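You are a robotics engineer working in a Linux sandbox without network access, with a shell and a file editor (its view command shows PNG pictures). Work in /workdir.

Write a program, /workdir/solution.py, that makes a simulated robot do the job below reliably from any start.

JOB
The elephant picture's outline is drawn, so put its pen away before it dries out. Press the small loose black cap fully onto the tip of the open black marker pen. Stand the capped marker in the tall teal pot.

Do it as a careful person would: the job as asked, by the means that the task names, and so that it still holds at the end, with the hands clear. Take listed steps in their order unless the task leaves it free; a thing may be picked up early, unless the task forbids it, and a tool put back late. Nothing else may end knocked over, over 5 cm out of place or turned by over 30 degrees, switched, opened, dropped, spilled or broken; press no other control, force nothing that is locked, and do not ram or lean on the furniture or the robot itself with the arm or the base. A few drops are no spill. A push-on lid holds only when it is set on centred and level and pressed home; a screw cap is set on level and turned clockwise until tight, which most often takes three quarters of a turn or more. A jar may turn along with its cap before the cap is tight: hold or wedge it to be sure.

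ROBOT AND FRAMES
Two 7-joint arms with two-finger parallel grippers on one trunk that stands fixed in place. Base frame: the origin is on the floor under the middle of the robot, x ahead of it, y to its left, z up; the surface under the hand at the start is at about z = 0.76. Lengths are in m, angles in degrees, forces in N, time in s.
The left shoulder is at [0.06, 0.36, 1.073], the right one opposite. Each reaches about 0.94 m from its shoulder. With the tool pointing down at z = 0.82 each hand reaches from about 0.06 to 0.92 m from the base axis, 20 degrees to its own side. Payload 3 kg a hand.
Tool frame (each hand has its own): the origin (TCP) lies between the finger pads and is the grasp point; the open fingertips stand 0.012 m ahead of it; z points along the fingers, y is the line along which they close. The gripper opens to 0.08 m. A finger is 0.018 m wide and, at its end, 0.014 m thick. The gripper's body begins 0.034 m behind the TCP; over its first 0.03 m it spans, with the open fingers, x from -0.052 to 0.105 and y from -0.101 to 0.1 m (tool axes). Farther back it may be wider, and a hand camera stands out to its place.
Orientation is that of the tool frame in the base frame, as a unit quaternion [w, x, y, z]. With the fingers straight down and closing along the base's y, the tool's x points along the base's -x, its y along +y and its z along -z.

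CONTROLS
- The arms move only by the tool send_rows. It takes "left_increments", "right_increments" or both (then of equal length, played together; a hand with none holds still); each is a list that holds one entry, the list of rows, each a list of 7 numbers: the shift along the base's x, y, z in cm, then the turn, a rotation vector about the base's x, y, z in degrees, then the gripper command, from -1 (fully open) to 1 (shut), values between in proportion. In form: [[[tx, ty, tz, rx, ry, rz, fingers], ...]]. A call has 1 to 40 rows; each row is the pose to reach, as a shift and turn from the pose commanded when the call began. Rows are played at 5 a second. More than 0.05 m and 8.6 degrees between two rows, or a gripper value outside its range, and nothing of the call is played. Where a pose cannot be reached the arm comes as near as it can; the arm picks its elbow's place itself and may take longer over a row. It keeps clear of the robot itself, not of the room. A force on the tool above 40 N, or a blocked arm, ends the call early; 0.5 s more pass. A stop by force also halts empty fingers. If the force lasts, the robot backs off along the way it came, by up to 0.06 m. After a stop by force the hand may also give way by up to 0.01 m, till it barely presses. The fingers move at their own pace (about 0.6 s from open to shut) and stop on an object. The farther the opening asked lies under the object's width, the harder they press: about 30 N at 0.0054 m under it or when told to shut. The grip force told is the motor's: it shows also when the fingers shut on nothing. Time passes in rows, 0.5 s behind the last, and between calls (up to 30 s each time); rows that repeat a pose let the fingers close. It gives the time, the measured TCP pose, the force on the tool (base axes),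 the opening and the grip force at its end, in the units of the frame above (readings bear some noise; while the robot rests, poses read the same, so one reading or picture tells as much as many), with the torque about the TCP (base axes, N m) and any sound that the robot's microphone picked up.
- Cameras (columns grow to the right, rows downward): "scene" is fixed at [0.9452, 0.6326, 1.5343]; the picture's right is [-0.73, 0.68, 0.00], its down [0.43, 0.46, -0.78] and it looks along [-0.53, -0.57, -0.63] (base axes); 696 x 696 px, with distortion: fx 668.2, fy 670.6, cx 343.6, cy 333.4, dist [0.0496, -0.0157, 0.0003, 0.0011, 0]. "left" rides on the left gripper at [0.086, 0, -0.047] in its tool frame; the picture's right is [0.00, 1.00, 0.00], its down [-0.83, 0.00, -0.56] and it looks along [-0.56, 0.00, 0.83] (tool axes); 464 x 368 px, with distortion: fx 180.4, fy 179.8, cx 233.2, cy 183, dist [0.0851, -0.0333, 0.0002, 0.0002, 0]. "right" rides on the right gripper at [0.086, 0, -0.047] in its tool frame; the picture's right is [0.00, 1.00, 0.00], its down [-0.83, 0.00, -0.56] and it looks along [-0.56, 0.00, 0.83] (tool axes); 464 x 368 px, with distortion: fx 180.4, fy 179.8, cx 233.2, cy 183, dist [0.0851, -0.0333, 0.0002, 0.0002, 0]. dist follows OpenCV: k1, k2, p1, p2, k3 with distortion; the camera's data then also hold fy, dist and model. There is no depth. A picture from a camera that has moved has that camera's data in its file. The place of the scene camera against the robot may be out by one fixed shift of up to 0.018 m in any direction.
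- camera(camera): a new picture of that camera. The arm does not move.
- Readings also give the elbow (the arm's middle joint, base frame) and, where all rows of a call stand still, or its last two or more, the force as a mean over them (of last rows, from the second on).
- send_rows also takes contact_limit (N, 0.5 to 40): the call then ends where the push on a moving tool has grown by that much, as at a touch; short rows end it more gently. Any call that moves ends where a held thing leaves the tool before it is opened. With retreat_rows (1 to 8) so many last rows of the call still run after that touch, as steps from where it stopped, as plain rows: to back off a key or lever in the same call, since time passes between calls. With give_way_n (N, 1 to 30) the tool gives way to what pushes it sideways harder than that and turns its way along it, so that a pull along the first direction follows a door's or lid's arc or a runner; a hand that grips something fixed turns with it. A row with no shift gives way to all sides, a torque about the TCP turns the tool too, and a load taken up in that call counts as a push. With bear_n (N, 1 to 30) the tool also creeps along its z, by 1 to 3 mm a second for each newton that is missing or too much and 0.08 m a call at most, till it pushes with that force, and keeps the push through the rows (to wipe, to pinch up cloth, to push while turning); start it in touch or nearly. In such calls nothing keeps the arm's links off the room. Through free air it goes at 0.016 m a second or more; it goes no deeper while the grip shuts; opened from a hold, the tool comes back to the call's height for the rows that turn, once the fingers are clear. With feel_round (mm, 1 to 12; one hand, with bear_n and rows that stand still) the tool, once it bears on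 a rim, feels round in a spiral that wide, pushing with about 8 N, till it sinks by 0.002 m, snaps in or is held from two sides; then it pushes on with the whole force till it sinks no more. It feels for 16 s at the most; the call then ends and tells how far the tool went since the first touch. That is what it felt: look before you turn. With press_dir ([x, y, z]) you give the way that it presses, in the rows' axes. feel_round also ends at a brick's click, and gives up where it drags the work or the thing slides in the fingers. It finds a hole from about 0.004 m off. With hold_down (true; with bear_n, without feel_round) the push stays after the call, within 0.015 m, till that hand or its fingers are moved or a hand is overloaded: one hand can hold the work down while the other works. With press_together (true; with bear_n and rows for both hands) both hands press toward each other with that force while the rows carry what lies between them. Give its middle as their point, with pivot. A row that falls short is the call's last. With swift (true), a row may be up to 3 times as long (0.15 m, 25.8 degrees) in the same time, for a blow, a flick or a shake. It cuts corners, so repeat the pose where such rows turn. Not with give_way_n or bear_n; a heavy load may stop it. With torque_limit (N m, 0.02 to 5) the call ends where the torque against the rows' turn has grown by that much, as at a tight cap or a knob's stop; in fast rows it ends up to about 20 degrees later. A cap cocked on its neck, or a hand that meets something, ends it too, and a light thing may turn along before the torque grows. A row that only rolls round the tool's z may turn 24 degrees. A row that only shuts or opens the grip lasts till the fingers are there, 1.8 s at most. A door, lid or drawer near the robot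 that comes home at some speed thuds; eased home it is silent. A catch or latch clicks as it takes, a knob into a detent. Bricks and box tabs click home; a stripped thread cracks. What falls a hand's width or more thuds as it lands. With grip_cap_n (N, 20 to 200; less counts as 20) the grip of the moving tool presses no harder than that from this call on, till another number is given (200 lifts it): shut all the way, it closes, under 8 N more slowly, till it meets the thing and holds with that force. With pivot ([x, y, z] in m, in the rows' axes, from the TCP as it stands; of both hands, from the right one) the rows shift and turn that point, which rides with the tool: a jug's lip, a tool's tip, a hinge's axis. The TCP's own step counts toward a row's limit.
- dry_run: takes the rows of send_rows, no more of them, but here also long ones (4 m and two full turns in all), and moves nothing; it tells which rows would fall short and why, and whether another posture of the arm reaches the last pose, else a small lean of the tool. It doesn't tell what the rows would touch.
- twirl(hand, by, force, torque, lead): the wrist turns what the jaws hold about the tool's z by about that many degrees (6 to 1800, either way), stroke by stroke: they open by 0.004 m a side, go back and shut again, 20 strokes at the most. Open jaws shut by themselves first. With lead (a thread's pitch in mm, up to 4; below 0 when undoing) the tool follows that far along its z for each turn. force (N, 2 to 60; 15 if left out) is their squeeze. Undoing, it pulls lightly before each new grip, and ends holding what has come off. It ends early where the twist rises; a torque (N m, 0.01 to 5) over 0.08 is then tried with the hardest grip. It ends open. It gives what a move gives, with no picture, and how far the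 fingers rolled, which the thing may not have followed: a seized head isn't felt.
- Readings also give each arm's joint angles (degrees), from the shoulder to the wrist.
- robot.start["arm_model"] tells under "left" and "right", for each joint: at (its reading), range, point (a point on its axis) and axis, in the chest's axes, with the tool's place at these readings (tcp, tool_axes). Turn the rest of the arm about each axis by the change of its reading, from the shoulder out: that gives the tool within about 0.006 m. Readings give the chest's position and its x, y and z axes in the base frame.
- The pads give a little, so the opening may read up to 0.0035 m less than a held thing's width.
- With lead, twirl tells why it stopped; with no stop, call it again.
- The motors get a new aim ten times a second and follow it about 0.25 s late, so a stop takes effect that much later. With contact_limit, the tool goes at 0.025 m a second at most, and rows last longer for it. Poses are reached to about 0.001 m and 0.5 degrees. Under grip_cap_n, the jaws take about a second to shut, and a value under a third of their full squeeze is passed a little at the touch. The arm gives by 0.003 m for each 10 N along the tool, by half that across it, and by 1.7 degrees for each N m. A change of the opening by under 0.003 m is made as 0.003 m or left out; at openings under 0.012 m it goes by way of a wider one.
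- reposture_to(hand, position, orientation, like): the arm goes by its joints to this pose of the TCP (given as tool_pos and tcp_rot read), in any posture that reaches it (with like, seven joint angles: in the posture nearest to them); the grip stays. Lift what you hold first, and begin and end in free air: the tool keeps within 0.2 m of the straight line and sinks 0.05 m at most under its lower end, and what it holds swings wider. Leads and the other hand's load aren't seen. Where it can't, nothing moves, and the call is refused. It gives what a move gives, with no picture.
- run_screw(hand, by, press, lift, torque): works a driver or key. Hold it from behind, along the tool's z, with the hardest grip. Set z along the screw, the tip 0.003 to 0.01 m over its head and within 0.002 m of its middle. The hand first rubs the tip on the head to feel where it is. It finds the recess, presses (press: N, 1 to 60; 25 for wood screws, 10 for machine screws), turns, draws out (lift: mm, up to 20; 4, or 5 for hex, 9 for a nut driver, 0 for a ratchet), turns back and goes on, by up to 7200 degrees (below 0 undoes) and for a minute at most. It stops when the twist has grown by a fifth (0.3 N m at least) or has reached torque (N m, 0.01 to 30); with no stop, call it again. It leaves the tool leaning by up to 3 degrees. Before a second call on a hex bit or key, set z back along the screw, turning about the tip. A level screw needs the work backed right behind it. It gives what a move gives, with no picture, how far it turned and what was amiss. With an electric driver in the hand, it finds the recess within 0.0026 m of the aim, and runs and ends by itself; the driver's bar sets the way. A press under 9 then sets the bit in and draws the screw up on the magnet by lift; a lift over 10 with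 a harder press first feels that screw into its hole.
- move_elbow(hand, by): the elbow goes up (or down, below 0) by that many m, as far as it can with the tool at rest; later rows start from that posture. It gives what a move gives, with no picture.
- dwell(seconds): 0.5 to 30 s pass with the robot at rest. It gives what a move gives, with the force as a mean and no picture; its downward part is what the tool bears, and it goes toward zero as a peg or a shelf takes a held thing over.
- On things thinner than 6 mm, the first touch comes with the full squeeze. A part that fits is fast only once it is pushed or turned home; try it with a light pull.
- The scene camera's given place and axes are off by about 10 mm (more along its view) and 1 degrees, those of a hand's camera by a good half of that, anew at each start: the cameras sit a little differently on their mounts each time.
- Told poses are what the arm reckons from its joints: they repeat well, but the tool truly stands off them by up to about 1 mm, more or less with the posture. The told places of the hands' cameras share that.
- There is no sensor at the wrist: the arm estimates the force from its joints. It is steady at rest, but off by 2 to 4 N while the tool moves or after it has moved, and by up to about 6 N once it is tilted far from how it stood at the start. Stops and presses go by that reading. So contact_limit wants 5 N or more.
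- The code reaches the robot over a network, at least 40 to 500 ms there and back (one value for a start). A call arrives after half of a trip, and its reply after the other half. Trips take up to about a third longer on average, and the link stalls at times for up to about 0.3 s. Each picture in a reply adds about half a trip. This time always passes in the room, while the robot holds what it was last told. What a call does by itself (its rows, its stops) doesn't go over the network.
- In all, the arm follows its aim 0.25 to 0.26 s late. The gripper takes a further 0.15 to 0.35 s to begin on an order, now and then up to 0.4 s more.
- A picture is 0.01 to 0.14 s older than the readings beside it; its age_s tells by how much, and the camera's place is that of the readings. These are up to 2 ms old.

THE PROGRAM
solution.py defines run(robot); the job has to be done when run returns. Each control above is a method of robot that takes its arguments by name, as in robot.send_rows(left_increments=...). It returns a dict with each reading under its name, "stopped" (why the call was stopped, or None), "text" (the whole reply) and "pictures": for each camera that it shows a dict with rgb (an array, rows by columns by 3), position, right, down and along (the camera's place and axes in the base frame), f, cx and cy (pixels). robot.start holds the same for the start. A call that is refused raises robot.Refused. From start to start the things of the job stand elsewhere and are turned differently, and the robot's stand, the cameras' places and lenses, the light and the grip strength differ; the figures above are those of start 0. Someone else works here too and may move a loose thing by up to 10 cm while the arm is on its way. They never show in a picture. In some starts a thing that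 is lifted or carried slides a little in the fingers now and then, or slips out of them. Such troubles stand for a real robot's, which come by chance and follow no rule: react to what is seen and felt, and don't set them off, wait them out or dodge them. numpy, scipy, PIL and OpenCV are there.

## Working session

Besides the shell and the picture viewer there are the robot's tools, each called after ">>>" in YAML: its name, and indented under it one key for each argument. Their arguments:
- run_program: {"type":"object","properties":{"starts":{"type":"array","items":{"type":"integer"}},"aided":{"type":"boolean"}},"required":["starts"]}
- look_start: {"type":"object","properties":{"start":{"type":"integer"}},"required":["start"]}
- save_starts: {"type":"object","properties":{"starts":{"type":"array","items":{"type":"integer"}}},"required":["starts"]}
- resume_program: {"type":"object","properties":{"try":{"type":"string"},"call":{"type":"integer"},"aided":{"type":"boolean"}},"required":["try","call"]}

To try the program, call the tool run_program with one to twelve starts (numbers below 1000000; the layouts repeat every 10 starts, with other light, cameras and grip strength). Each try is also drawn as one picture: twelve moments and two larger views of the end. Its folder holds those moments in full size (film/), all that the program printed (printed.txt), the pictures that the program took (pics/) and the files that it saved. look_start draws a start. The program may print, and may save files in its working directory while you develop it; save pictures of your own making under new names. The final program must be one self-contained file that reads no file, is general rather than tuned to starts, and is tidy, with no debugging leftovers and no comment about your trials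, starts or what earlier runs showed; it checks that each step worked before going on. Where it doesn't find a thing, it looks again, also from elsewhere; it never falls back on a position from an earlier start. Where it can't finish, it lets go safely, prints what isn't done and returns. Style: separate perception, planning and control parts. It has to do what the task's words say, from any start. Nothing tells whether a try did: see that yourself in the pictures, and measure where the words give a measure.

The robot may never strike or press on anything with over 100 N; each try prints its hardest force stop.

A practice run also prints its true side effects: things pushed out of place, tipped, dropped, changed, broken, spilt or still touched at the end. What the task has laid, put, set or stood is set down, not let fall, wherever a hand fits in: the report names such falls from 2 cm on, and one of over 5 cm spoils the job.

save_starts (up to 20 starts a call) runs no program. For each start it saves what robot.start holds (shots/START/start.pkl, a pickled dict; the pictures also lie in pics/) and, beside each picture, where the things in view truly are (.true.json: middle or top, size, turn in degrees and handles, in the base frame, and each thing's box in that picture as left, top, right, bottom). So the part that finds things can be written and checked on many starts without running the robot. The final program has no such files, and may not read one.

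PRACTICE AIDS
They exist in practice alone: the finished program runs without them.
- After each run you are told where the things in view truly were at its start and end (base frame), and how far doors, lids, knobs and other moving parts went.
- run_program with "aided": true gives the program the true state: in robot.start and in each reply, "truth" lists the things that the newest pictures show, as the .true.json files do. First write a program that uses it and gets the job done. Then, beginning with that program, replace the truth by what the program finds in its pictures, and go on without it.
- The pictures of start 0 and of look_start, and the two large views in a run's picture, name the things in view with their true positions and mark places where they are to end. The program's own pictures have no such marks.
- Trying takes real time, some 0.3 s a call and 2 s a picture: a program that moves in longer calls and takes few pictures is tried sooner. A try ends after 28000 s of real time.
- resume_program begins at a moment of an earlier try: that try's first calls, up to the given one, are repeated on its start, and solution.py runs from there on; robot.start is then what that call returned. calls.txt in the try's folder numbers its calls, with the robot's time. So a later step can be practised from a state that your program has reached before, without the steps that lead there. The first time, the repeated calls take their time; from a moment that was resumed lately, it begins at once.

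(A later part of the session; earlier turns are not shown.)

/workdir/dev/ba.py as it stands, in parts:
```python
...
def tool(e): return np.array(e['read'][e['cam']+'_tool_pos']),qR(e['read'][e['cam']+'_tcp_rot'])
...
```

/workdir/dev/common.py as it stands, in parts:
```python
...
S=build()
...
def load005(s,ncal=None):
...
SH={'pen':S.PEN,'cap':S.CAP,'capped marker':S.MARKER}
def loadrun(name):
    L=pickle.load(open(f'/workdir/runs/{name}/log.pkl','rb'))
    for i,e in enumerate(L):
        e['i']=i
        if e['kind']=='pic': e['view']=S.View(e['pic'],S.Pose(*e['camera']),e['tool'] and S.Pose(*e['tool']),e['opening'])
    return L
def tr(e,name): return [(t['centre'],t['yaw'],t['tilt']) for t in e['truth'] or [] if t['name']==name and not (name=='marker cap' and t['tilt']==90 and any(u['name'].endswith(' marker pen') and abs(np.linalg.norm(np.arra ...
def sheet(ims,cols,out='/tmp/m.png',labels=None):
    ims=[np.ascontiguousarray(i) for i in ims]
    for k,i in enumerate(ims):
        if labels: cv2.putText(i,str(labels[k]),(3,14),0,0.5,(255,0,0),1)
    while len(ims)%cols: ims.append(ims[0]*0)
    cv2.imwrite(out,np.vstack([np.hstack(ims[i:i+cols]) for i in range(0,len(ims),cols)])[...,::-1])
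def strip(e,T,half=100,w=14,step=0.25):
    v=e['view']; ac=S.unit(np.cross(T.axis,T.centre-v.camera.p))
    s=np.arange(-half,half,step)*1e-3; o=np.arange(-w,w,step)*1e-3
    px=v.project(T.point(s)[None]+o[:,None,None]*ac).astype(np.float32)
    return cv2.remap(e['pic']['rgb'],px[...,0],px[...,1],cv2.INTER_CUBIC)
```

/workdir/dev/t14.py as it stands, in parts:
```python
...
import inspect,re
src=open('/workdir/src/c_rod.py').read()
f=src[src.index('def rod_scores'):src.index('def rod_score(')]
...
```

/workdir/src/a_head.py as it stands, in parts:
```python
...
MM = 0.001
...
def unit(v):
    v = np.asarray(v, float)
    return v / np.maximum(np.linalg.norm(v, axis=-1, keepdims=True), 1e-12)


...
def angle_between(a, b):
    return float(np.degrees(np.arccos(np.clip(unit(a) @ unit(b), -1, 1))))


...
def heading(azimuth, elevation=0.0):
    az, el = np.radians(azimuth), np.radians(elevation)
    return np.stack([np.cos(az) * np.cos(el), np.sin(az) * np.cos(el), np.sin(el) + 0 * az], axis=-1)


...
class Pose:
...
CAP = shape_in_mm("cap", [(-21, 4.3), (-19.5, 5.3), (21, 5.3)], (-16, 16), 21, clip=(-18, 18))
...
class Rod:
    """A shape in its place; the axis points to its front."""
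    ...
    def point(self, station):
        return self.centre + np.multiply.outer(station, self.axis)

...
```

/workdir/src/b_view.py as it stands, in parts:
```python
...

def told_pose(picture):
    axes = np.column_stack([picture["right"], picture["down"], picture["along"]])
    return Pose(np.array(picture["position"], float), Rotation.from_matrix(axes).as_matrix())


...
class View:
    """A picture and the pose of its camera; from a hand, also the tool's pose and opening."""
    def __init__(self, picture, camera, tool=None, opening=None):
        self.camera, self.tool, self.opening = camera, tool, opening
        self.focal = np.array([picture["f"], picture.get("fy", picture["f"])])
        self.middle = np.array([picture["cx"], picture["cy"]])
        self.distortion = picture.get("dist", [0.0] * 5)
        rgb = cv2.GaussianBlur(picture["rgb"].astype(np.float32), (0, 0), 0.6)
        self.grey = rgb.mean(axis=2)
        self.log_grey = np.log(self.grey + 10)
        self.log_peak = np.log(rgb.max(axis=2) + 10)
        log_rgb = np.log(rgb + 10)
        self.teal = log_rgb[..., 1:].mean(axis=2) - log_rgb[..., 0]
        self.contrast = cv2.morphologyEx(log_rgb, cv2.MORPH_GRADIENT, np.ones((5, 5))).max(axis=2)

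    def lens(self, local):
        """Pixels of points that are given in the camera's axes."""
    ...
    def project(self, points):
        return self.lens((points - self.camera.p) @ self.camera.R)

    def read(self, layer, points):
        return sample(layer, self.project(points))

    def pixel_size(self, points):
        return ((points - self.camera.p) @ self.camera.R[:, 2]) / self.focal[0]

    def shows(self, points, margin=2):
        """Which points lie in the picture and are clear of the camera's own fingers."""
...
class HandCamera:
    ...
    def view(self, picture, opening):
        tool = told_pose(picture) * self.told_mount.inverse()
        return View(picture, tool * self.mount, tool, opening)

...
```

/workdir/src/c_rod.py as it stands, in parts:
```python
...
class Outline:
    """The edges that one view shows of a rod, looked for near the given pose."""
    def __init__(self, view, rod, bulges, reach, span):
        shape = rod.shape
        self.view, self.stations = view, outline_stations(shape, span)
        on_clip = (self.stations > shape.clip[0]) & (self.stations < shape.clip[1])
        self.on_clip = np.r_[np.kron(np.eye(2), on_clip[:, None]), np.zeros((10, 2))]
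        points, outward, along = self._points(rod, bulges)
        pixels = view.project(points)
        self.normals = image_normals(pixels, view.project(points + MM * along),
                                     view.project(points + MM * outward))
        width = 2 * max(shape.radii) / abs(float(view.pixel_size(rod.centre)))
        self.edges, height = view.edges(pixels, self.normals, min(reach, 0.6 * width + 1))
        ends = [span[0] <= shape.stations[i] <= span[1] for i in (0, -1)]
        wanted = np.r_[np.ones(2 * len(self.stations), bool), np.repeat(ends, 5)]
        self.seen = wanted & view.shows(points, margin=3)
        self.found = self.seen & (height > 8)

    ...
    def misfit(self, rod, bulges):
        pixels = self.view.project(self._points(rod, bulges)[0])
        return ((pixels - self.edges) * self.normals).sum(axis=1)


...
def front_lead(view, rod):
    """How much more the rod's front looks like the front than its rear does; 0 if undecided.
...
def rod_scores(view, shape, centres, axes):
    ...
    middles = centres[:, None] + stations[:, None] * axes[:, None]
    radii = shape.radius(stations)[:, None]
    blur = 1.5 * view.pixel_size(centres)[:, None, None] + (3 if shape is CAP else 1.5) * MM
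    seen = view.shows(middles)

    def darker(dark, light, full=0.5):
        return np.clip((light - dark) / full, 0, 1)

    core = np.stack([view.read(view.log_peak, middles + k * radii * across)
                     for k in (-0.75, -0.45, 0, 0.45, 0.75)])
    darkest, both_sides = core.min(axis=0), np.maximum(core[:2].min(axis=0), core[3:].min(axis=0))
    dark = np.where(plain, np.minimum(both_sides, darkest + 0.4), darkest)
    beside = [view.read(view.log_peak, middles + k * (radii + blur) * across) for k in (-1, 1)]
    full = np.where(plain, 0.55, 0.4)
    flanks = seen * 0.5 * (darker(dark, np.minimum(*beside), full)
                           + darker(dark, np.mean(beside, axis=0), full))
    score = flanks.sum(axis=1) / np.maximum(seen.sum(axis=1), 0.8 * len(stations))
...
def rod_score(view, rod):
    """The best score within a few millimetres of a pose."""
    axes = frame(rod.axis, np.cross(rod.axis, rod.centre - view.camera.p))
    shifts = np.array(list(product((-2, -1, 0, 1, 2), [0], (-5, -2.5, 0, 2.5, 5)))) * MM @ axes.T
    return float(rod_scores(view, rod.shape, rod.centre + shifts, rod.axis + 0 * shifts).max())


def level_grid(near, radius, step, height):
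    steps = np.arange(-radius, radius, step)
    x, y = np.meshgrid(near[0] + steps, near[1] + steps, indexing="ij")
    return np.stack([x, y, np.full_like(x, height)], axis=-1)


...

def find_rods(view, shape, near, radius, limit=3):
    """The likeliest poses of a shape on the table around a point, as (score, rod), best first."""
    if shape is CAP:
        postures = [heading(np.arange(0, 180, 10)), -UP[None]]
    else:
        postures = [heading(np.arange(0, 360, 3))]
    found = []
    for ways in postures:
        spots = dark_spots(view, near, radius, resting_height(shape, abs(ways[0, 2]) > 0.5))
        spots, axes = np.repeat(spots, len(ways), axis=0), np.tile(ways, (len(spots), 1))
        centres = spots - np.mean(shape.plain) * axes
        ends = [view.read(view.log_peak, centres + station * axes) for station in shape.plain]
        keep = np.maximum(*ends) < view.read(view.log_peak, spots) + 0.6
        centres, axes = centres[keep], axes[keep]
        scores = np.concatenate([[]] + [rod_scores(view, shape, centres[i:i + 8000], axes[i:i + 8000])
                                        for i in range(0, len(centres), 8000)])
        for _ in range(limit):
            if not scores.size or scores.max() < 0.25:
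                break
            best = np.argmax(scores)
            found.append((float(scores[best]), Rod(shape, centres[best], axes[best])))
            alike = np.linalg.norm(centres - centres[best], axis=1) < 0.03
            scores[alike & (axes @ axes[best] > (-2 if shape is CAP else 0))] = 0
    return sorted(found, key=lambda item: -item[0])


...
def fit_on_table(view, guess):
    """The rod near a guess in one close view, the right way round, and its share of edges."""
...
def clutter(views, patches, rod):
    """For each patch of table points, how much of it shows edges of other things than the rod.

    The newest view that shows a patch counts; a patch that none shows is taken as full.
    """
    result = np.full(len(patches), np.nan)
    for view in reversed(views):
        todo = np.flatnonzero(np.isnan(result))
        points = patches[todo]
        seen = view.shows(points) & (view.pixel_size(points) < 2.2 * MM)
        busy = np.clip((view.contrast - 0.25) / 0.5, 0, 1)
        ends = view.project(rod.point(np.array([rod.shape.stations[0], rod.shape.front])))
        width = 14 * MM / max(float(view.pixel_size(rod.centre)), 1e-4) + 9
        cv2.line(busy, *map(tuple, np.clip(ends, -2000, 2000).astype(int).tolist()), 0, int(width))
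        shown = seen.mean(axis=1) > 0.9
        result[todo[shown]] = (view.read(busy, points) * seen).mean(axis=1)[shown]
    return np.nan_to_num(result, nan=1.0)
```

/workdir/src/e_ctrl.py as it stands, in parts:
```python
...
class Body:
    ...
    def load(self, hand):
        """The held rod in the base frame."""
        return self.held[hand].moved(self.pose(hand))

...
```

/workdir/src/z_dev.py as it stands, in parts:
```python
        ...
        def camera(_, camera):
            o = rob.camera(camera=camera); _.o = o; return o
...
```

View /tmp/m.png

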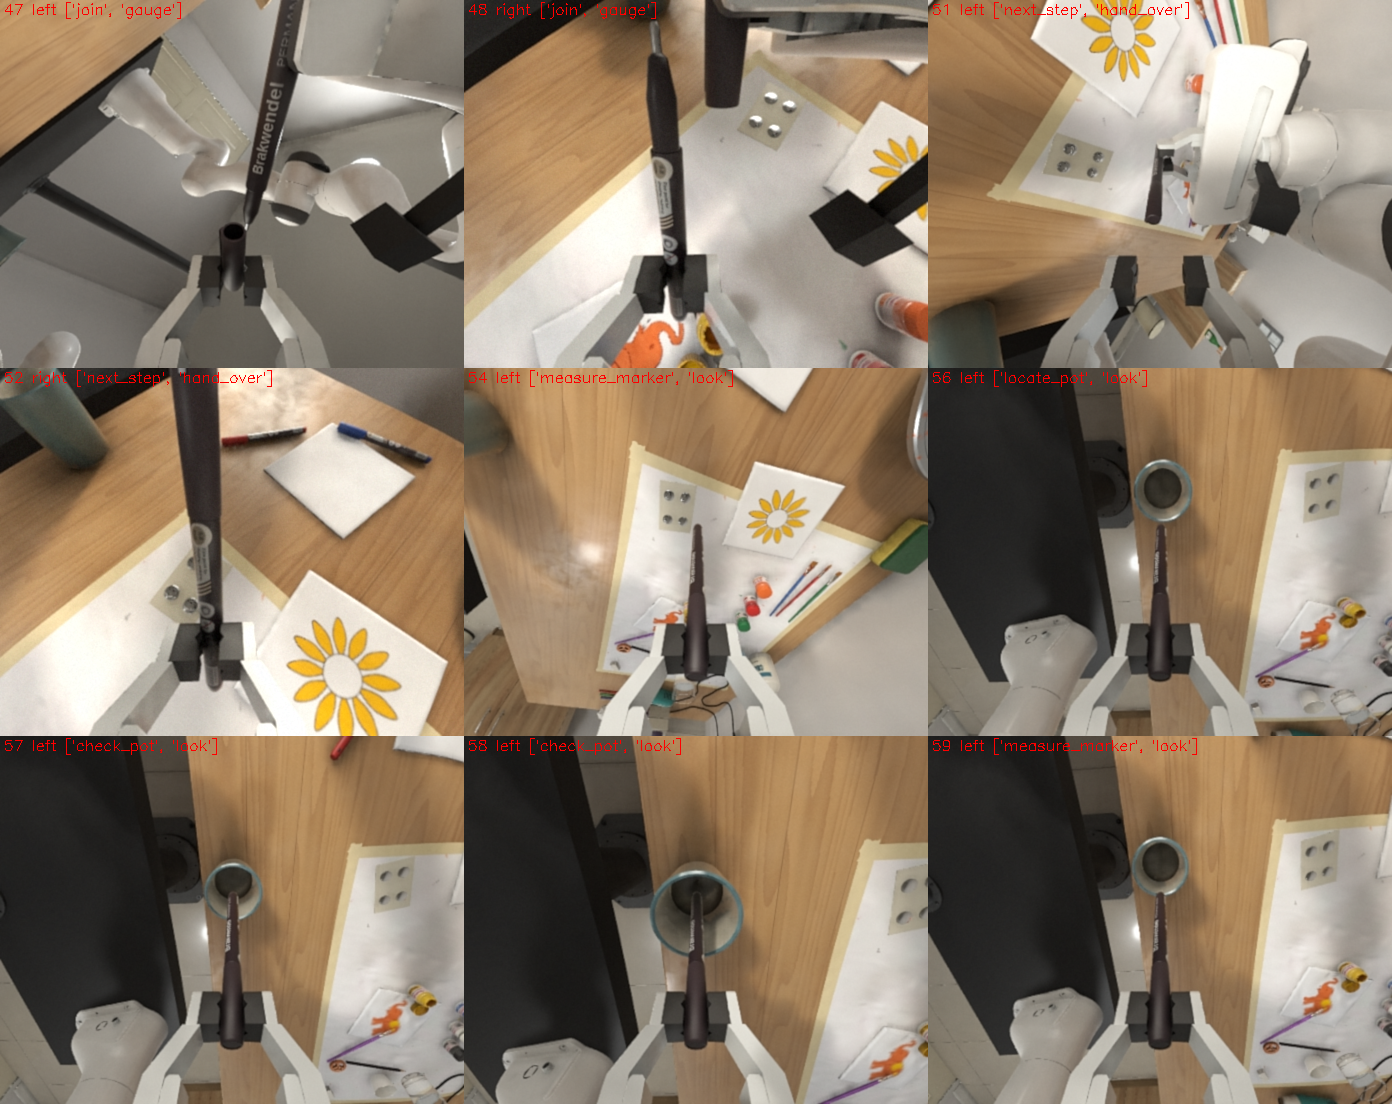

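```bash
cd /workdir && python3 - <<'E'
def sub(f,a,b):
    s=open(f).read(); assert s.count(a)==1,(f,a,s.count(a)); open(f,'w').write(s.replace(a,b))
def between(f,a,b,new):
    s=open(f).read(); i=s.index(a); j=s.index(b,i); open(f,'w').write(s[:i]+new+s[j:])
sub('src/b_view.py','''        self.teal = ''','''        self.chroma = np.ptp(log_rgb, axis=2)
        self.teal = ''')
f='src/c_rod.py'
sub(f,'''def level_grid(''','''def flaws(view, rod):
    """How far a fitted rod is from black, from its width and from ending where it should."""
    shape, pixel = rod.shape, float(view.pixel_size(rod.centre))
    first, last = shape.stations[0], shape.stations[-1]
    sight = unit(rod.centre - view.camera.p)
    across = unit(np.cross(rod.axis, sight))

    def band(layer, stations, offsets):
        return view.read(layer, rod.point(stations) + np.multiply.outer(offsets, across)[:, None])

    stations = np.arange(first + 4 * MM, last - 3 * MM, 2 * MM)
    colour = np.sort(band(view.chroma, stations, np.array([-1.5, 1.5]) * MM).min(axis=0))[-6]

    def darkness(stations):
        core = band(view.log_grey, stations, np.linspace(-2.5, 2.5, 5) * MM).mean(axis=0)
        beside = band(view.log_grey, stations, np.array([-1, 1]) * (8 * MM + pixel)).min(axis=0)
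        return np.mean((beside - core) * view.shows(rod.point(stations)))

    slant = abs(sight @ rod.axis)
    past = (max(shape.radii) * slant + pixel + np.array([2, 4, 6]) * MM) / np.sqrt(1.01 - slant ** 2)
    overhang = (max(darkness(first - past), darkness(last + past))
                / max(darkness(np.linspace(*shape.plain, 8)), 0.2))

    outline = Outline(view, rod, np.zeros(2), 2 + 3 * MM / pixel, (first + 4 * MM, last - 4 * MM))
    count = len(outline.stations)
    wider = -outline.misfit(rod, np.zeros(2))[:2 * count].reshape(2, count).sum(axis=0) * pixel
    found = outline.found[:2 * count].reshape(2, count).all(axis=0)
    width = np.percentile(wider[found], 60) / MM if found.sum() > 3 else -9.0
    return colour, overhang, width


def level_grid(''')
sub(f,'''def find_rods(view, shape, near, radius, limit=3):''','''def find_rods(view, shape, near, radius, limit=5):''')
sub(f,'''            alike = np.linalg.norm(centres - centres[best], axis=1) < 0.03
            scores[alike & (axes @ axes[best] > (-2 if shape is CAP else 0))] = 0
''','''            offsets = centres - centres[best]
            along = np.clip(offsets @ axes[best], -shape.front, shape.front)
            scores[np.linalg.norm(offsets - np.outer(along, axes[best]), axis=1) < 15 * MM] = 0
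''')
E
cd dev; cat > ds.py <<'E'
# collect a de-duplicated set of table views with the truth
from common import *
D=[]
def truth(e,last):
    for n in ('marker pen','marker cap'):
        t=tr(e,n)
        t=[x for x in t if n=='marker pen' or not any(u['name'].endswith(' marker pen') and np.linalg.norm(np.array(u['centre'])-x[0])<0.06 for u in e['truth']) and x[0][1]<0.36 and (x[0][2]!=0.766)]
        if t: last[n]=t[0]
    return dict(last)
for s in range(12):
    L,c,st=load005(s,('survey',)); last={}
    for e in L[:3]: truth(e,last)
    for h in S.HANDS: D.append(dict(run=f'5_{s}',i='first'+h,pic=st['pictures'][h],view=c[h].first,T=dict(last)))
    for i,e in enumerate(L):
        T=truth(e,last)
        if e['tag'] in('survey','penhover','caphover'): D.append(dict(run=f'5_{s}',i=i,pic=e['pic'],view=e['view'],T=T))
for r in sys.argv[1:]:
    L=loadrun(r); seen=[]; last={}
    for e in L[:3]: truth(e,last)
    for e in L:
        if e['kind']!='pic' or e['cam']=='scene': continue
        T=truth(e,last)
        if not('look_out' in e['who'] or 'survey' in e['who']): continue
        p=np.r_[e['view'].camera.p,T.get('marker pen',[[0]*3])[0],T.get('marker cap',[[0]*3])[0]]
        if any(np.linalg.norm(p-q)<0.03 for q in seen): continue
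        seen.append(p); D.append(dict(run=r,i=e['i'],pic=e['pic'],view=e['view'],T=T))
for d in D:
    v=d.pop('view'); d['camera']=(v.camera.p,v.camera.R); d['tool']=(v.tool.p,v.tool.R); d['opening']=v.opening
pickle.dump(D,open('ds.pkl','wb')); print(len(D))
E
python3 ds.py 007_start0 007_start2 007_start7 008_start0 008_start1 008_start3 008_start4
cat >> common.py <<'E'
def loadds():
    D=pickle.load(open('/workdir/dev/ds.pkl','rb'))
    for e in D: e['view']=S.View(e['pic'],S.Pose(*e['camera']),S.Pose(*e['tool']),e['opening'])
    return D
def truerod(e,shape):
    t=e['T'].get('marker pen' if shape is S.PEN else 'marker cap')
    if not t or t[0][2]>0.79: return None
    return S.Rod(shape,np.array(t[0]),S.heading(t[1]+90) if t[2]>45 else -S.UP)
E
cat > t18.py <<'E'
from common import *
from multiprocessing import Pool
D=loadds()
def work(k):
    e=D[k]; v=e['view']; out=[]
    for shape in (S.PEN,S.CAP):
        T=truerod(e,shape)
        for sc,g in S.find_rods(v,shape,[0.6,0],0.6):
            f,sh=S.fit_on_table(v,g)
            near=T is not None and np.linalg.norm(f.middle-T.middle)<0.03
            ok=T is not None and np.linalg.norm(f.middle-T.middle)<0.012 and abs(f.axis@T.axis)>0.97
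            out.append(dict(k=k,shape=shape.name,ok=ok,near=near,sc=sc,sh=sh,px=float(v.pixel_size(f.centre))*1e3,fl=S.flaws(v,f),rod=(f.centre,f.axis),loc=S.rod_score(v,f),dirn=ok and f.axis@T.axis))
    return out
t=time.time()
with Pool(2) as p: R=sum(p.map(work,range(len(D))),[])
pickle.dump(R,open('cands.pkl','wb')); print(len(R),time.time()-t)
E
OMP_NUM_THREADS=1 python3 t18.py
```

```text
231multiprocessing.pool.RemoteTraceback: 
"""
Traceback (most recent call last):
  File "/workdir/dev/t18.py", line 12, in work
    out.append(dict(k=k,shape=shape.name,ok=ok,near=near,sc=sc,sh=sh,px=float(v.pixel_size(f.centre))*1e3,fl=S.flaws(v,f),rod=(f.centre,f.axis),loc=S.rod_score(v,f),dirn=ok and f.axis@T.axis))
                                                                                                             ~~~~~~~^^^^^
  File "S", line 548, in flaws
  File "S", line 355, in __init__
  File "S", line 224, in edges
ValueError: attempt to get argmax of an empty sequence
"""

The above exception was the direct cause of the following exception:

Traceback (most recent call last):
  File "/workdir/dev/t18.py", line 15, in <module>
    with Pool(2) as p: R=sum(p.map(work,range(len(D))),[])
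                             ~~~~~^^^^^^^^^^^^^^^^^^^^
ValueError: attempt to get argmax of an empty sequence
```

```bash
cd /workdir && python3 - <<'E'
def sub(f,a,b):
    s=open(f).read(); assert s.count(a)==1,(f,a,s.count(a)); open(f,'w').write(s.replace(a,b))
sub('src/b_view.py','''return ((points - self.camera.p) @ self.camera.R[:, 2]) / self.focal[0]''','''return np.maximum((points - self.camera.p) @ self.camera.R[:, 2], 0.02) / self.focal[0]''')
sub('src/c_rod.py','''abs(float(view.pixel_size(rod.centre)))''','''float(view.pixel_size(rod.centre))''')
sub('src/c_rod.py','''max(float(view.pixel_size(rod.centre)), 1e-4)''','''float(view.pixel_size(rod.centre))''')
E
cd dev; OMP_NUM_THREADS=1 python3 t18.py; cat > t19.py <<'E'
import pickle,numpy as np,cv2
R=pickle.load(open('cands.pkl','rb'))
def panel(items,fx,fy,xr,yr,title):
    im=np.full((330,400,3),255,np.uint8)
    for r in sorted(items,key=lambda r:r['ok']):
        x=(np.clip(fx(r),*xr)-xr[0])/(xr[1]-xr[0])*380+10; y=320-(np.clip(fy(r),*yr)-yr[0])/(yr[1]-yr[0])*290
        cv2.circle(im,(int(x),int(y)),2,(0,160,0) if r['ok'] else (255,128,0) if r['near'] else (0,0,255),-1)
    cv2.putText(im,f'{title} x{xr} y{yr}',(3,14),0,0.42,(0,0,0),1); cv2.rectangle(im,(10,30),(390,320),(128,128,128),1); return im
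rows=[]
for sh in('pen','cap'):
    for nm,lo,hi in(('near',0,1.3),('far',1.3,9)):
        I=[r for r in R if r['shape']==sh and lo<=r['px']<hi and r['sc']>0.35]
        rows.append(np.hstack([panel(I,lambda r:r['fl'][0],lambda r:r['fl'][1],(0,1),(-0.5,1.5),f'{sh} {nm} colour/overhang'),panel(I,lambda r:r['fl'][2],lambda r:r['sh'],(-5,5),(0,1),f'{sh} {nm} width/share'),panel(I,lambda r:r['sc'],lambda r:r['loc'],(0,1),(0,1),f'{sh} {nm} score/local')]))
cv2.imwrite('/tmp/m.png',np.vstack(rows))
E
python3 t19.py
```

```text
2547 154.9966583251953
```

View /tmp/m.png

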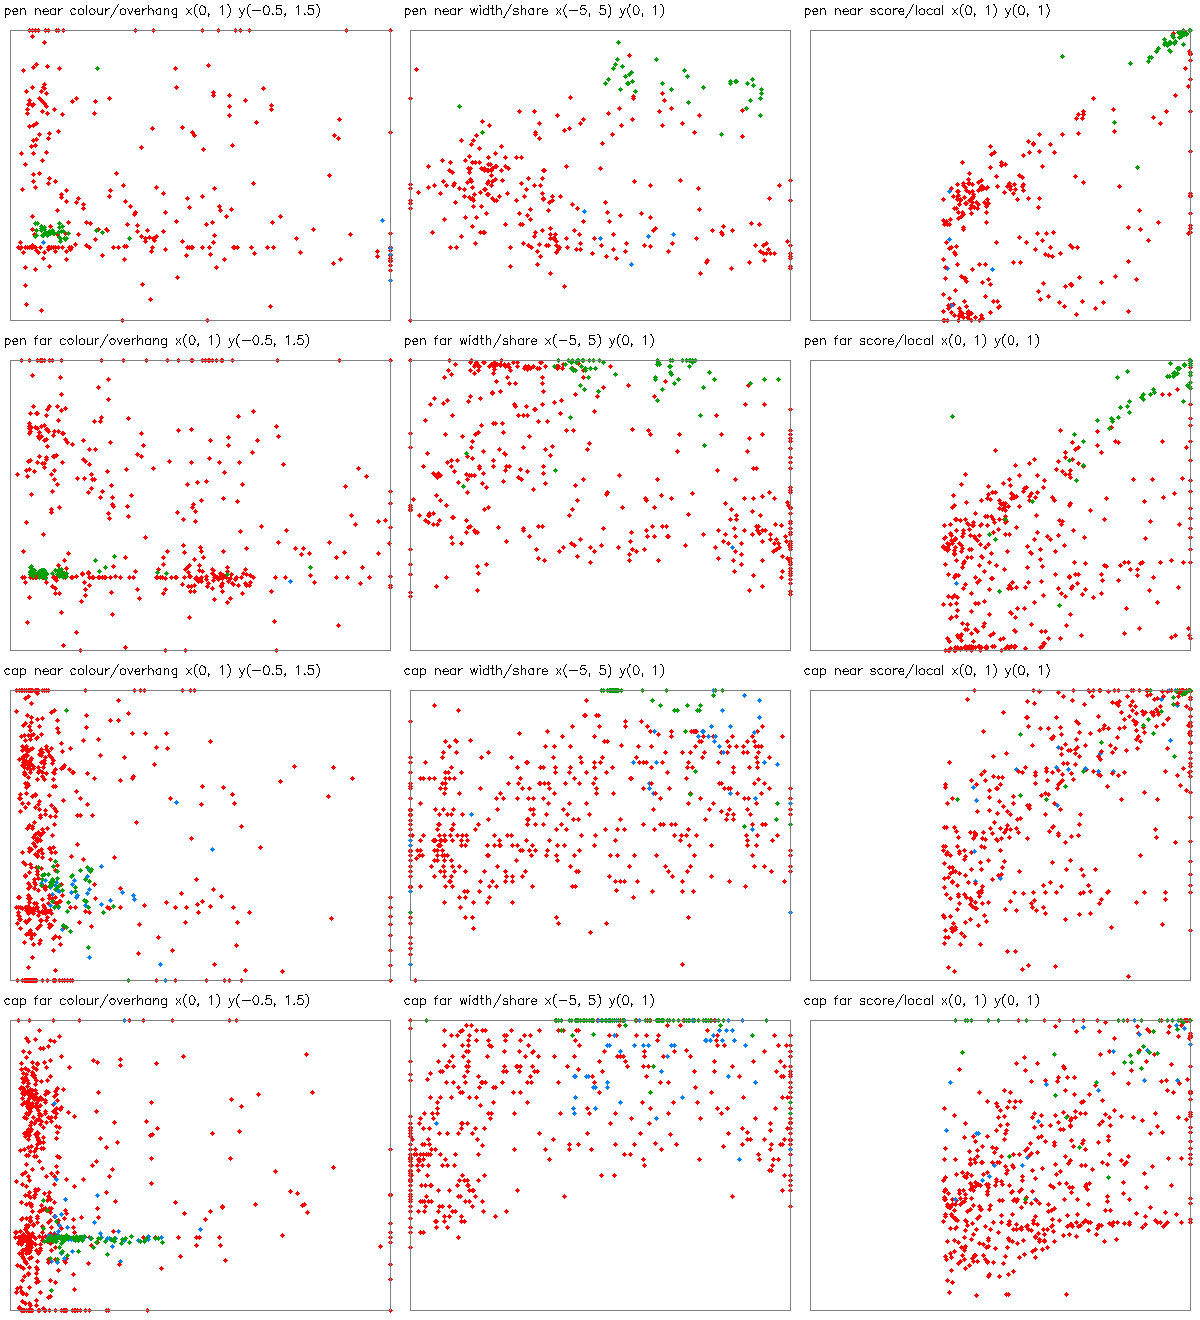

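```bash
cd /workdir/dev; cat > t20.py <<'E'
from common import *
R=pickle.load(open('cands.pkl','rb')); D=loadds()
def q(r):
    c,o,w=r['fl']
    return np.interp(c,[.3,.55],[1,.1])*np.interp(o,[.35,.8],[1,.1])*np.interp(w,[-2.8,-1.2],[.3,1])*r['sh']*r['loc']
ims=[];lab=[]
for sh in('pen','cap'):
    for nm,lo,hi in(('near',0,1.3),('far',1.3,9)):
        I=[r for r in R if r['shape']==sh and lo<=r['px']<hi]
        T=sorted([r for r in I if r['ok']],key=q); F=sorted([r for r in I if not r['ok'] and not r['near']],key=q,reverse=True)
        print(sh,nm,'true n',len(T),np.array([q(r) for r in T[:14]]),'median',round(np.median([q(r) for r in T]),2)); print('   false',np.array([q(r) for r in F[:14]]))
        if nm=='near':
            for r in T[:6]+F[:6]:
                e=D[r['k']]; ims.append(strip(e,S.Rod(SH[sh],*r['rod']),step=0.4)); lab.append(f"{'T' if r['ok'] else 'F'} {e['run']} {e['i']} q{q(r):.2f} s{r['sh']:.2f} l{r['loc']:.2f} {np.array(r['fl'])}")
sheet(ims,3,labels=lab)
E
python3 t20.py
```

```text
pen near true n 41 [0.   0.   0.   0.01 0.18 0.44 0.62 0.66 0.69 0.71 0.73 0.74 0.74 0.75] median 0.78
   false [0.45 0.39 0.36 0.33 0.32 0.29 0.27 0.26 0.25 0.23 0.23 0.22 0.22 0.21]
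pen far true n 66 [0.04 0.06 0.08 0.11 0.13 0.16 0.24 0.38 0.4  0.45 0.51 0.64 0.69 0.7 ] median 0.87
   false [0.51 0.5  0.46 0.45 0.45 0.44 0.41 0.41 0.4  0.38 0.37 0.35 0.32 0.31]
cap near true n 48 [0.03 0.03 0.04 0.35 0.4  0.46 0.47 0.52 0.62 0.7  0.8  0.82 0.86 0.88] median 0.97
   false [0.82 0.78 0.75 0.71 0.7  0.68 0.68 0.68 0.68 0.67 0.67 0.67 0.67 0.65]
cap far true n 88 [0.16 0.31 0.36 0.38 0.4  0.63 0.64 0.66 0.66 0.7  0.72 0.73 0.73 0.74] median 1.0
   false [1.   1.   0.96 0.95 0.93 0.93 0.91 0.88 0.78 0.71 0.66 0.63 0.63 0.6 ]
```

View /tmp/m.png

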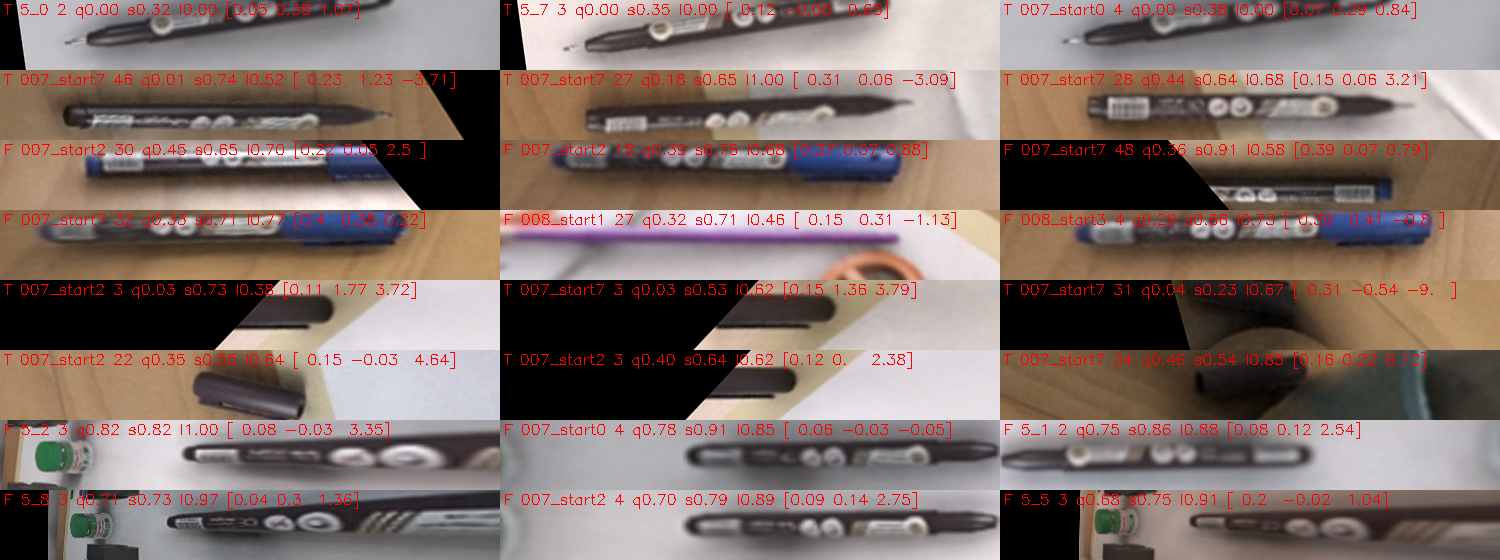

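```bash
cd /workdir && python3 - <<'E'
def sub(f,a,b):
    s=open(f).read(); assert s.count(a)==1,(f,a,s.count(a)); open(f,'w').write(s.replace(a,b))
def between(f,a,b,new):
    s=open(f).read(); i=s.index(a); j=s.index(b,i); open(f,'w').write(s[:i]+new+s[j:])
f='src/b_view.py'
between(f,'        self.grey = ','        self.teal','''        red, green, blue = np.moveaxis(log_rgb := np.log(rgb + 10), 2, 0)
        self.light = rgb.mean(axis=2) + WOOD_K * np.maximum(rgb[..., 0] - rgb[..., 2], 0)
        self.log_light = np.log(self.light + 10)
        self.paint = np.maximum(blue - np.minimum(red, green), red - green - 0.45)
''')
sub(f,'''log_rgb[..., 1:].mean(axis=2) - log_rgb[..., 0]''','''(green + blue) / 2 - red''')
sub(f,'''def told_pose''','''WOOD_K = float(__import__('os').environ.get('K', 1.0))
def told_pose''')
for f in ('src/b_view.py','src/c_rod.py'):
    s=open(f).read().replace('.log_grey','.log_light').replace('.grey','.light').replace('.log_peak','.log_light'); open(f,'w').write(s)
f='src/c_rod.py'
sub(f,'''    colour = np.sort(band(view.chroma, stations, np.array([-1.5, 1.5]) * MM).min(axis=0))[-6]
''','''    colour = np.sort(band(view.paint, stations, np.array([-2.5, 0, 2.5]) * MM).max(axis=0))[-5]
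    plain = band(view.log_light, np.linspace(*shape.plain, 16), np.linspace(-3, 3, 5) * MM)
    mottle = np.ptp(np.median(plain, axis=0))
''')
sub(f,'return colour, overhang, width','return colour, overhang, width, mottle')
sub(f,'''    coloured = seen & (core[2] - view.read(view.log_light, middles) > 0.42)
''','''    coloured = seen & (view.read(view.paint, middles) > 0.4)
''')
E
cd dev; cat > t21.py <<'E'
from common import *
D=loadds(); A={}
for k,e in enumerate(D):
    v=e['view']
    for shape in (S.PEN,S.CAP):
        T=truerod(e,shape)
        if T is None or v.pixel_size(T.centre)>0.0013 or not v.shows(T.point(np.array([shape.stations[0],0,shape.front])),8).all(): continue
        rng=np.random.default_rng(k); g=S.Rod(shape,T.centre+rng.normal(0,0.0015,3)*[1,1,0],T.axis)
        f,sh=S.fit_on_table(v,g); d=f.middle-T.middle
        A.setdefault((shape.name,T.upright),[]).append((abs(d@T.axis)*1e3,np.linalg.norm(np.cross(d,T.axis))*1e3,S.angle_between(f.axis,T.axis),1-sh,-S.front_lead(v,f)))
for k,a in A.items(): a=np.array(a); print(k,len(a),'median',np.median(a,0),'p90',np.percentile(a,90,0),'max',a.max(0))
E
for k in 0 0.6 1.2; do echo K $k; K=$k python3 t21.py; done
```

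```text
K 0
('pen', np.False_) 36 median [ 0.55  0.84  0.42  0.18 -0.64] p90 [ 1.12  1.66  0.68  0.27 -0.27] max [ 1.55  5.05  3.49  0.36 -0.06]
('cap', np.True_) 34 median [0.14 1.16 0.09 0.   0.01] p90 [0.49 1.81 0.19 0.07 0.15] max [0.88 3.19 0.24 0.14 0.18]
('cap', np.False_) 11 median [0.91 0.95 0.73 0.39 0.02] p90 [ 2.15  4.2  11.05  0.82  0.41] max [ 4.63  4.38 12.92  0.87  0.87]
K 0.6
('pen', np.False_) 36 median [ 0.52  0.85  0.4   0.19 -0.64] p90 [ 1.13  1.46  0.67  0.26 -0.31] max [ 1.56  4.67  3.39  0.35 -0.09]
('cap', np.True_) 34 median [0.12 1.17 0.08 0.   0.03] p90 [0.51 1.8  0.18 0.07 0.13] max [0.87 3.17 0.22 0.14 0.14]
('cap', np.False_) 11 median [0.9  0.58 0.65 0.02 0.03] p90 [2.19 3.03 6.86 0.73 0.3 ] max [5.85 4.52 7.9  0.79 1.14]
K 1.2
('pen', np.False_) 36 median [ 0.52  0.82  0.39  0.2  -0.63] p90 [ 1.2   1.45  0.66  0.26 -0.34] max [ 1.69  2.58  1.02  0.37 -0.25]
('cap', np.True_) 34 median [0.12 1.19 0.08 0.   0.05] p90 [0.49 1.81 0.16 0.07 0.11] max [0.85 3.16 0.21 0.16 0.13]
('cap', np.False_) 11 median [0.89 0.76 0.58 0.02 0.11] p90 [1.74 3.04 8.29 0.62 0.42] max [ 8.02  5.62 13.37  0.71  0.51]
```

```bash
cd /workdir && python3 - <<'E'
def sub(f,a,b):
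    s=open(f).read(); assert s.count(a)==1,(f,a,s.count(a)); open(f,'w').write(s.replace(a,b))
f='src/b_view.py'
sub(f,'''WOOD_K = float(__import__('os').environ.get('K', 1.0))
''','')
sub(f,'''        red, green, blue = np.moveaxis(log_rgb := np.log(rgb + 10), 2, 0)
        self.light = rgb.mean(axis=2) + WOOD_K * np.maximum(rgb[..., 0] - rgb[..., 2], 0)
''','''        log_rgb = np.log(rgb + 10)
        red, green, blue = np.moveaxis(log_rgb, 2, 0)
        # Warm colour counts as light, so that black stands out on wood as it does on paper.
        self.light = rgb.mean(axis=2) + 1.2 * np.maximum(rgb[..., 0] - rgb[..., 2], 0)
''')
E
cd dev; OMP_NUM_THREADS=1 python3 t18.py; cat > t20.py <<'E'
from common import *
R=pickle.load(open('cands.pkl','rb')); D=loadds()
def q(r):
    c,o,w,m=r['fl']
    return np.interp(c,[.25,.5],[1,.1])*np.interp(o,[.35,.8],[1,.1])*np.interp(w,[-2.8,-1.2],[.3,1])*(np.interp(m,[.45,.8],[1,.3]) if r['shape']=='cap' else 1)*r['sh']*r['loc']
ims=[];lab=[]
def whole(r):
    T=S.Rod(SH[r['shape']],*r['rod']); return D[r['k']]['view'].shows(T.point(np.array([T.shape.stations[0],T.shape.front]))).all()
for sh in('pen','cap'):
    for nm,lo,hi in(('near',0,1.3),('far',1.3,9)):
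        I=[r for r in R if r['shape']==sh and lo<=r['px']<hi and (nm=='far' or whole(r))]
        B={}
        for r in sorted([r for r in I if r['ok']],key=q): B[r['k']]=r
        T=sorted(B.values(),key=q); F=sorted([r for r in I if not r['ok'] and not r['near']],key=q,reverse=True)
        print(sh,nm,'true n',len(T),np.array([q(r) for r in T[:14]]),'median',round(np.median([q(r) for r in T]),2)); print('   false',np.array([q(r) for r in F[:14]]))
        print('   flaws p10/50/90/max',*np.percentile([r['fl'] for r in T],[10,50,90,100],0))
        for r in T[:3]+F[:6]:
            e=D[r['k']]; ims.append(strip(e,S.Rod(SH[sh],*r['rod']),step=0.4)); lab.append(f"{'T' if r['ok'] else 'F'} {e['run'][2:]} {e['i']} q{q(r):.2f} s{r['sh']:.2f} l{r['loc']:.2f} {np.array(r['fl'])}")
sheet(ims,3,labels=lab)
E
python3 t20.py
```

```text
2797 154.80996537208557
pen near true n 37 [0.23 0.61 0.63 0.67 0.68 0.69 0.71 0.72 0.73 0.73 0.73 0.76 0.76 0.76] median 0.77
   false [0.4  0.4  0.38 0.28 0.26 0.26 0.25 0.25 0.25 0.22 0.21 0.2  0.2  0.18]
   flaws p10/50/90/max [0.   0.07 0.36 0.17] [0.06 0.1  1.88 0.3 ] [0.1  0.15 4.15 0.46] [0.15 0.18 4.29 0.66]
pen far true n 66 [0.14 0.31 0.37 0.39 0.4  0.45 0.54 0.55 0.64 0.65 0.66 0.7  0.7  0.71] median 0.87
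   false [0.55 0.47 0.45 0.41 0.38 0.38 0.37 0.37 0.37 0.36 0.36 0.35 0.32 0.29]
   flaws p10/50/90/max [-0.02  0.01 -0.75  0.18] [0.06 0.03 1.46 0.27] [0.1  0.06 3.6  0.38] [0.16 0.17 5.37 0.5 ]
cap near true n 42 [0.02 0.07 0.41 0.55 0.58 0.68 0.71 0.86 0.93 0.93 0.95 0.95 0.98 1.  ] median 1.0
   false [0.75 0.69 0.66 0.65 0.62 0.61 0.59 0.59 0.58 0.57 0.56 0.55 0.54 0.53]
   flaws p10/50/90/max [-0.01 -0.    0.19  0.12] [0.04 0.04 0.45 0.2 ] [0.09 0.09 2.98 0.3 ] [0.15 0.88 5.05 0.66]
cap far true n 76 [0.03 0.32 0.41 0.43 0.95 0.96 0.98 1.   1.   1.   1.   1.   1.   1.  ] median 1.0
   false [1.   1.   1.   0.98 0.98 0.95 0.93 0.93 0.91 0.91 0.77 0.77 0.72 0.7 ]
   flaws p10/50/90/max [-0.03 -0.03 -0.66  0.1 ] [ 0.04 -0.    0.8   0.22] [0.09 0.03 3.24 0.3 ] [0.69 0.06 7.02 0.59]
```

View /tmp/m.png

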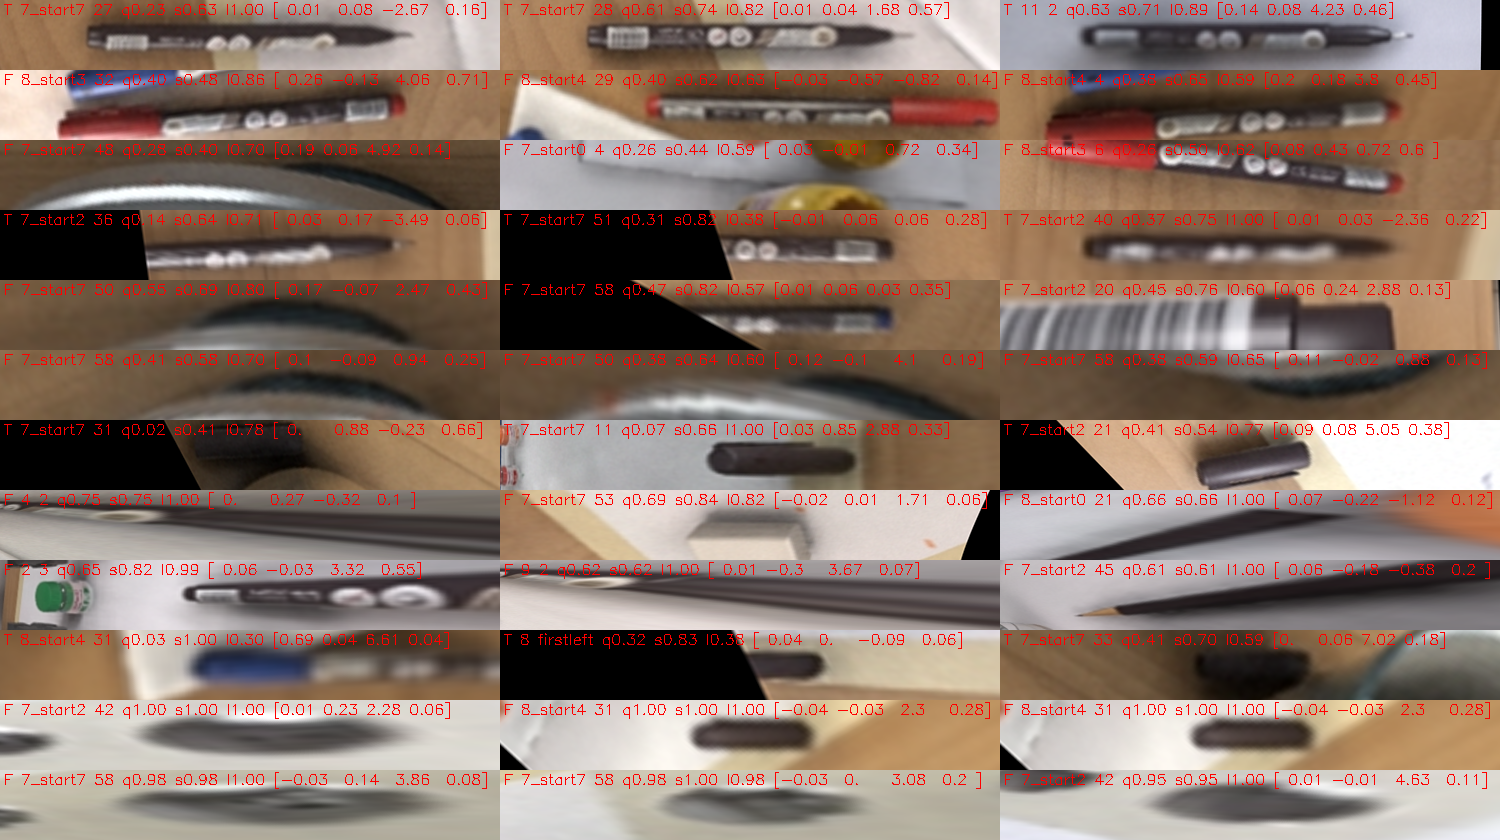

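```bash
cd /workdir/dev; cat > t22.py <<'E'
from common import *
ims=[];lab=[]
for r,ii in (('008_start4',range(39,48)),('007_start2',(15,16,21))):
    L=loadrun(r)
    for i in ii:
        e=L[i]; v=e['view']; t=tr(e,'marker cap')[0]
        c=v.project(np.array(t[0])); h=0.035/v.pixel_size(np.array(t[0]))
        M=np.array([[160/h,0,160-c[0]*160/h],[0,160/h,160-c[1]*160/h]])
        im=cv2.warpAffine(e['pic']['rgb'],M,(320,320),flags=cv2.INTER_CUBIC); im=(255*(im/255.)**0.6).astype(np.uint8)
        ims.append(im); lab.append(f'{r} {i} yaw {t[1]}')
sheet(ims,4,labels=lab)
E
python3 t22.py
```

```text
(no output)
```

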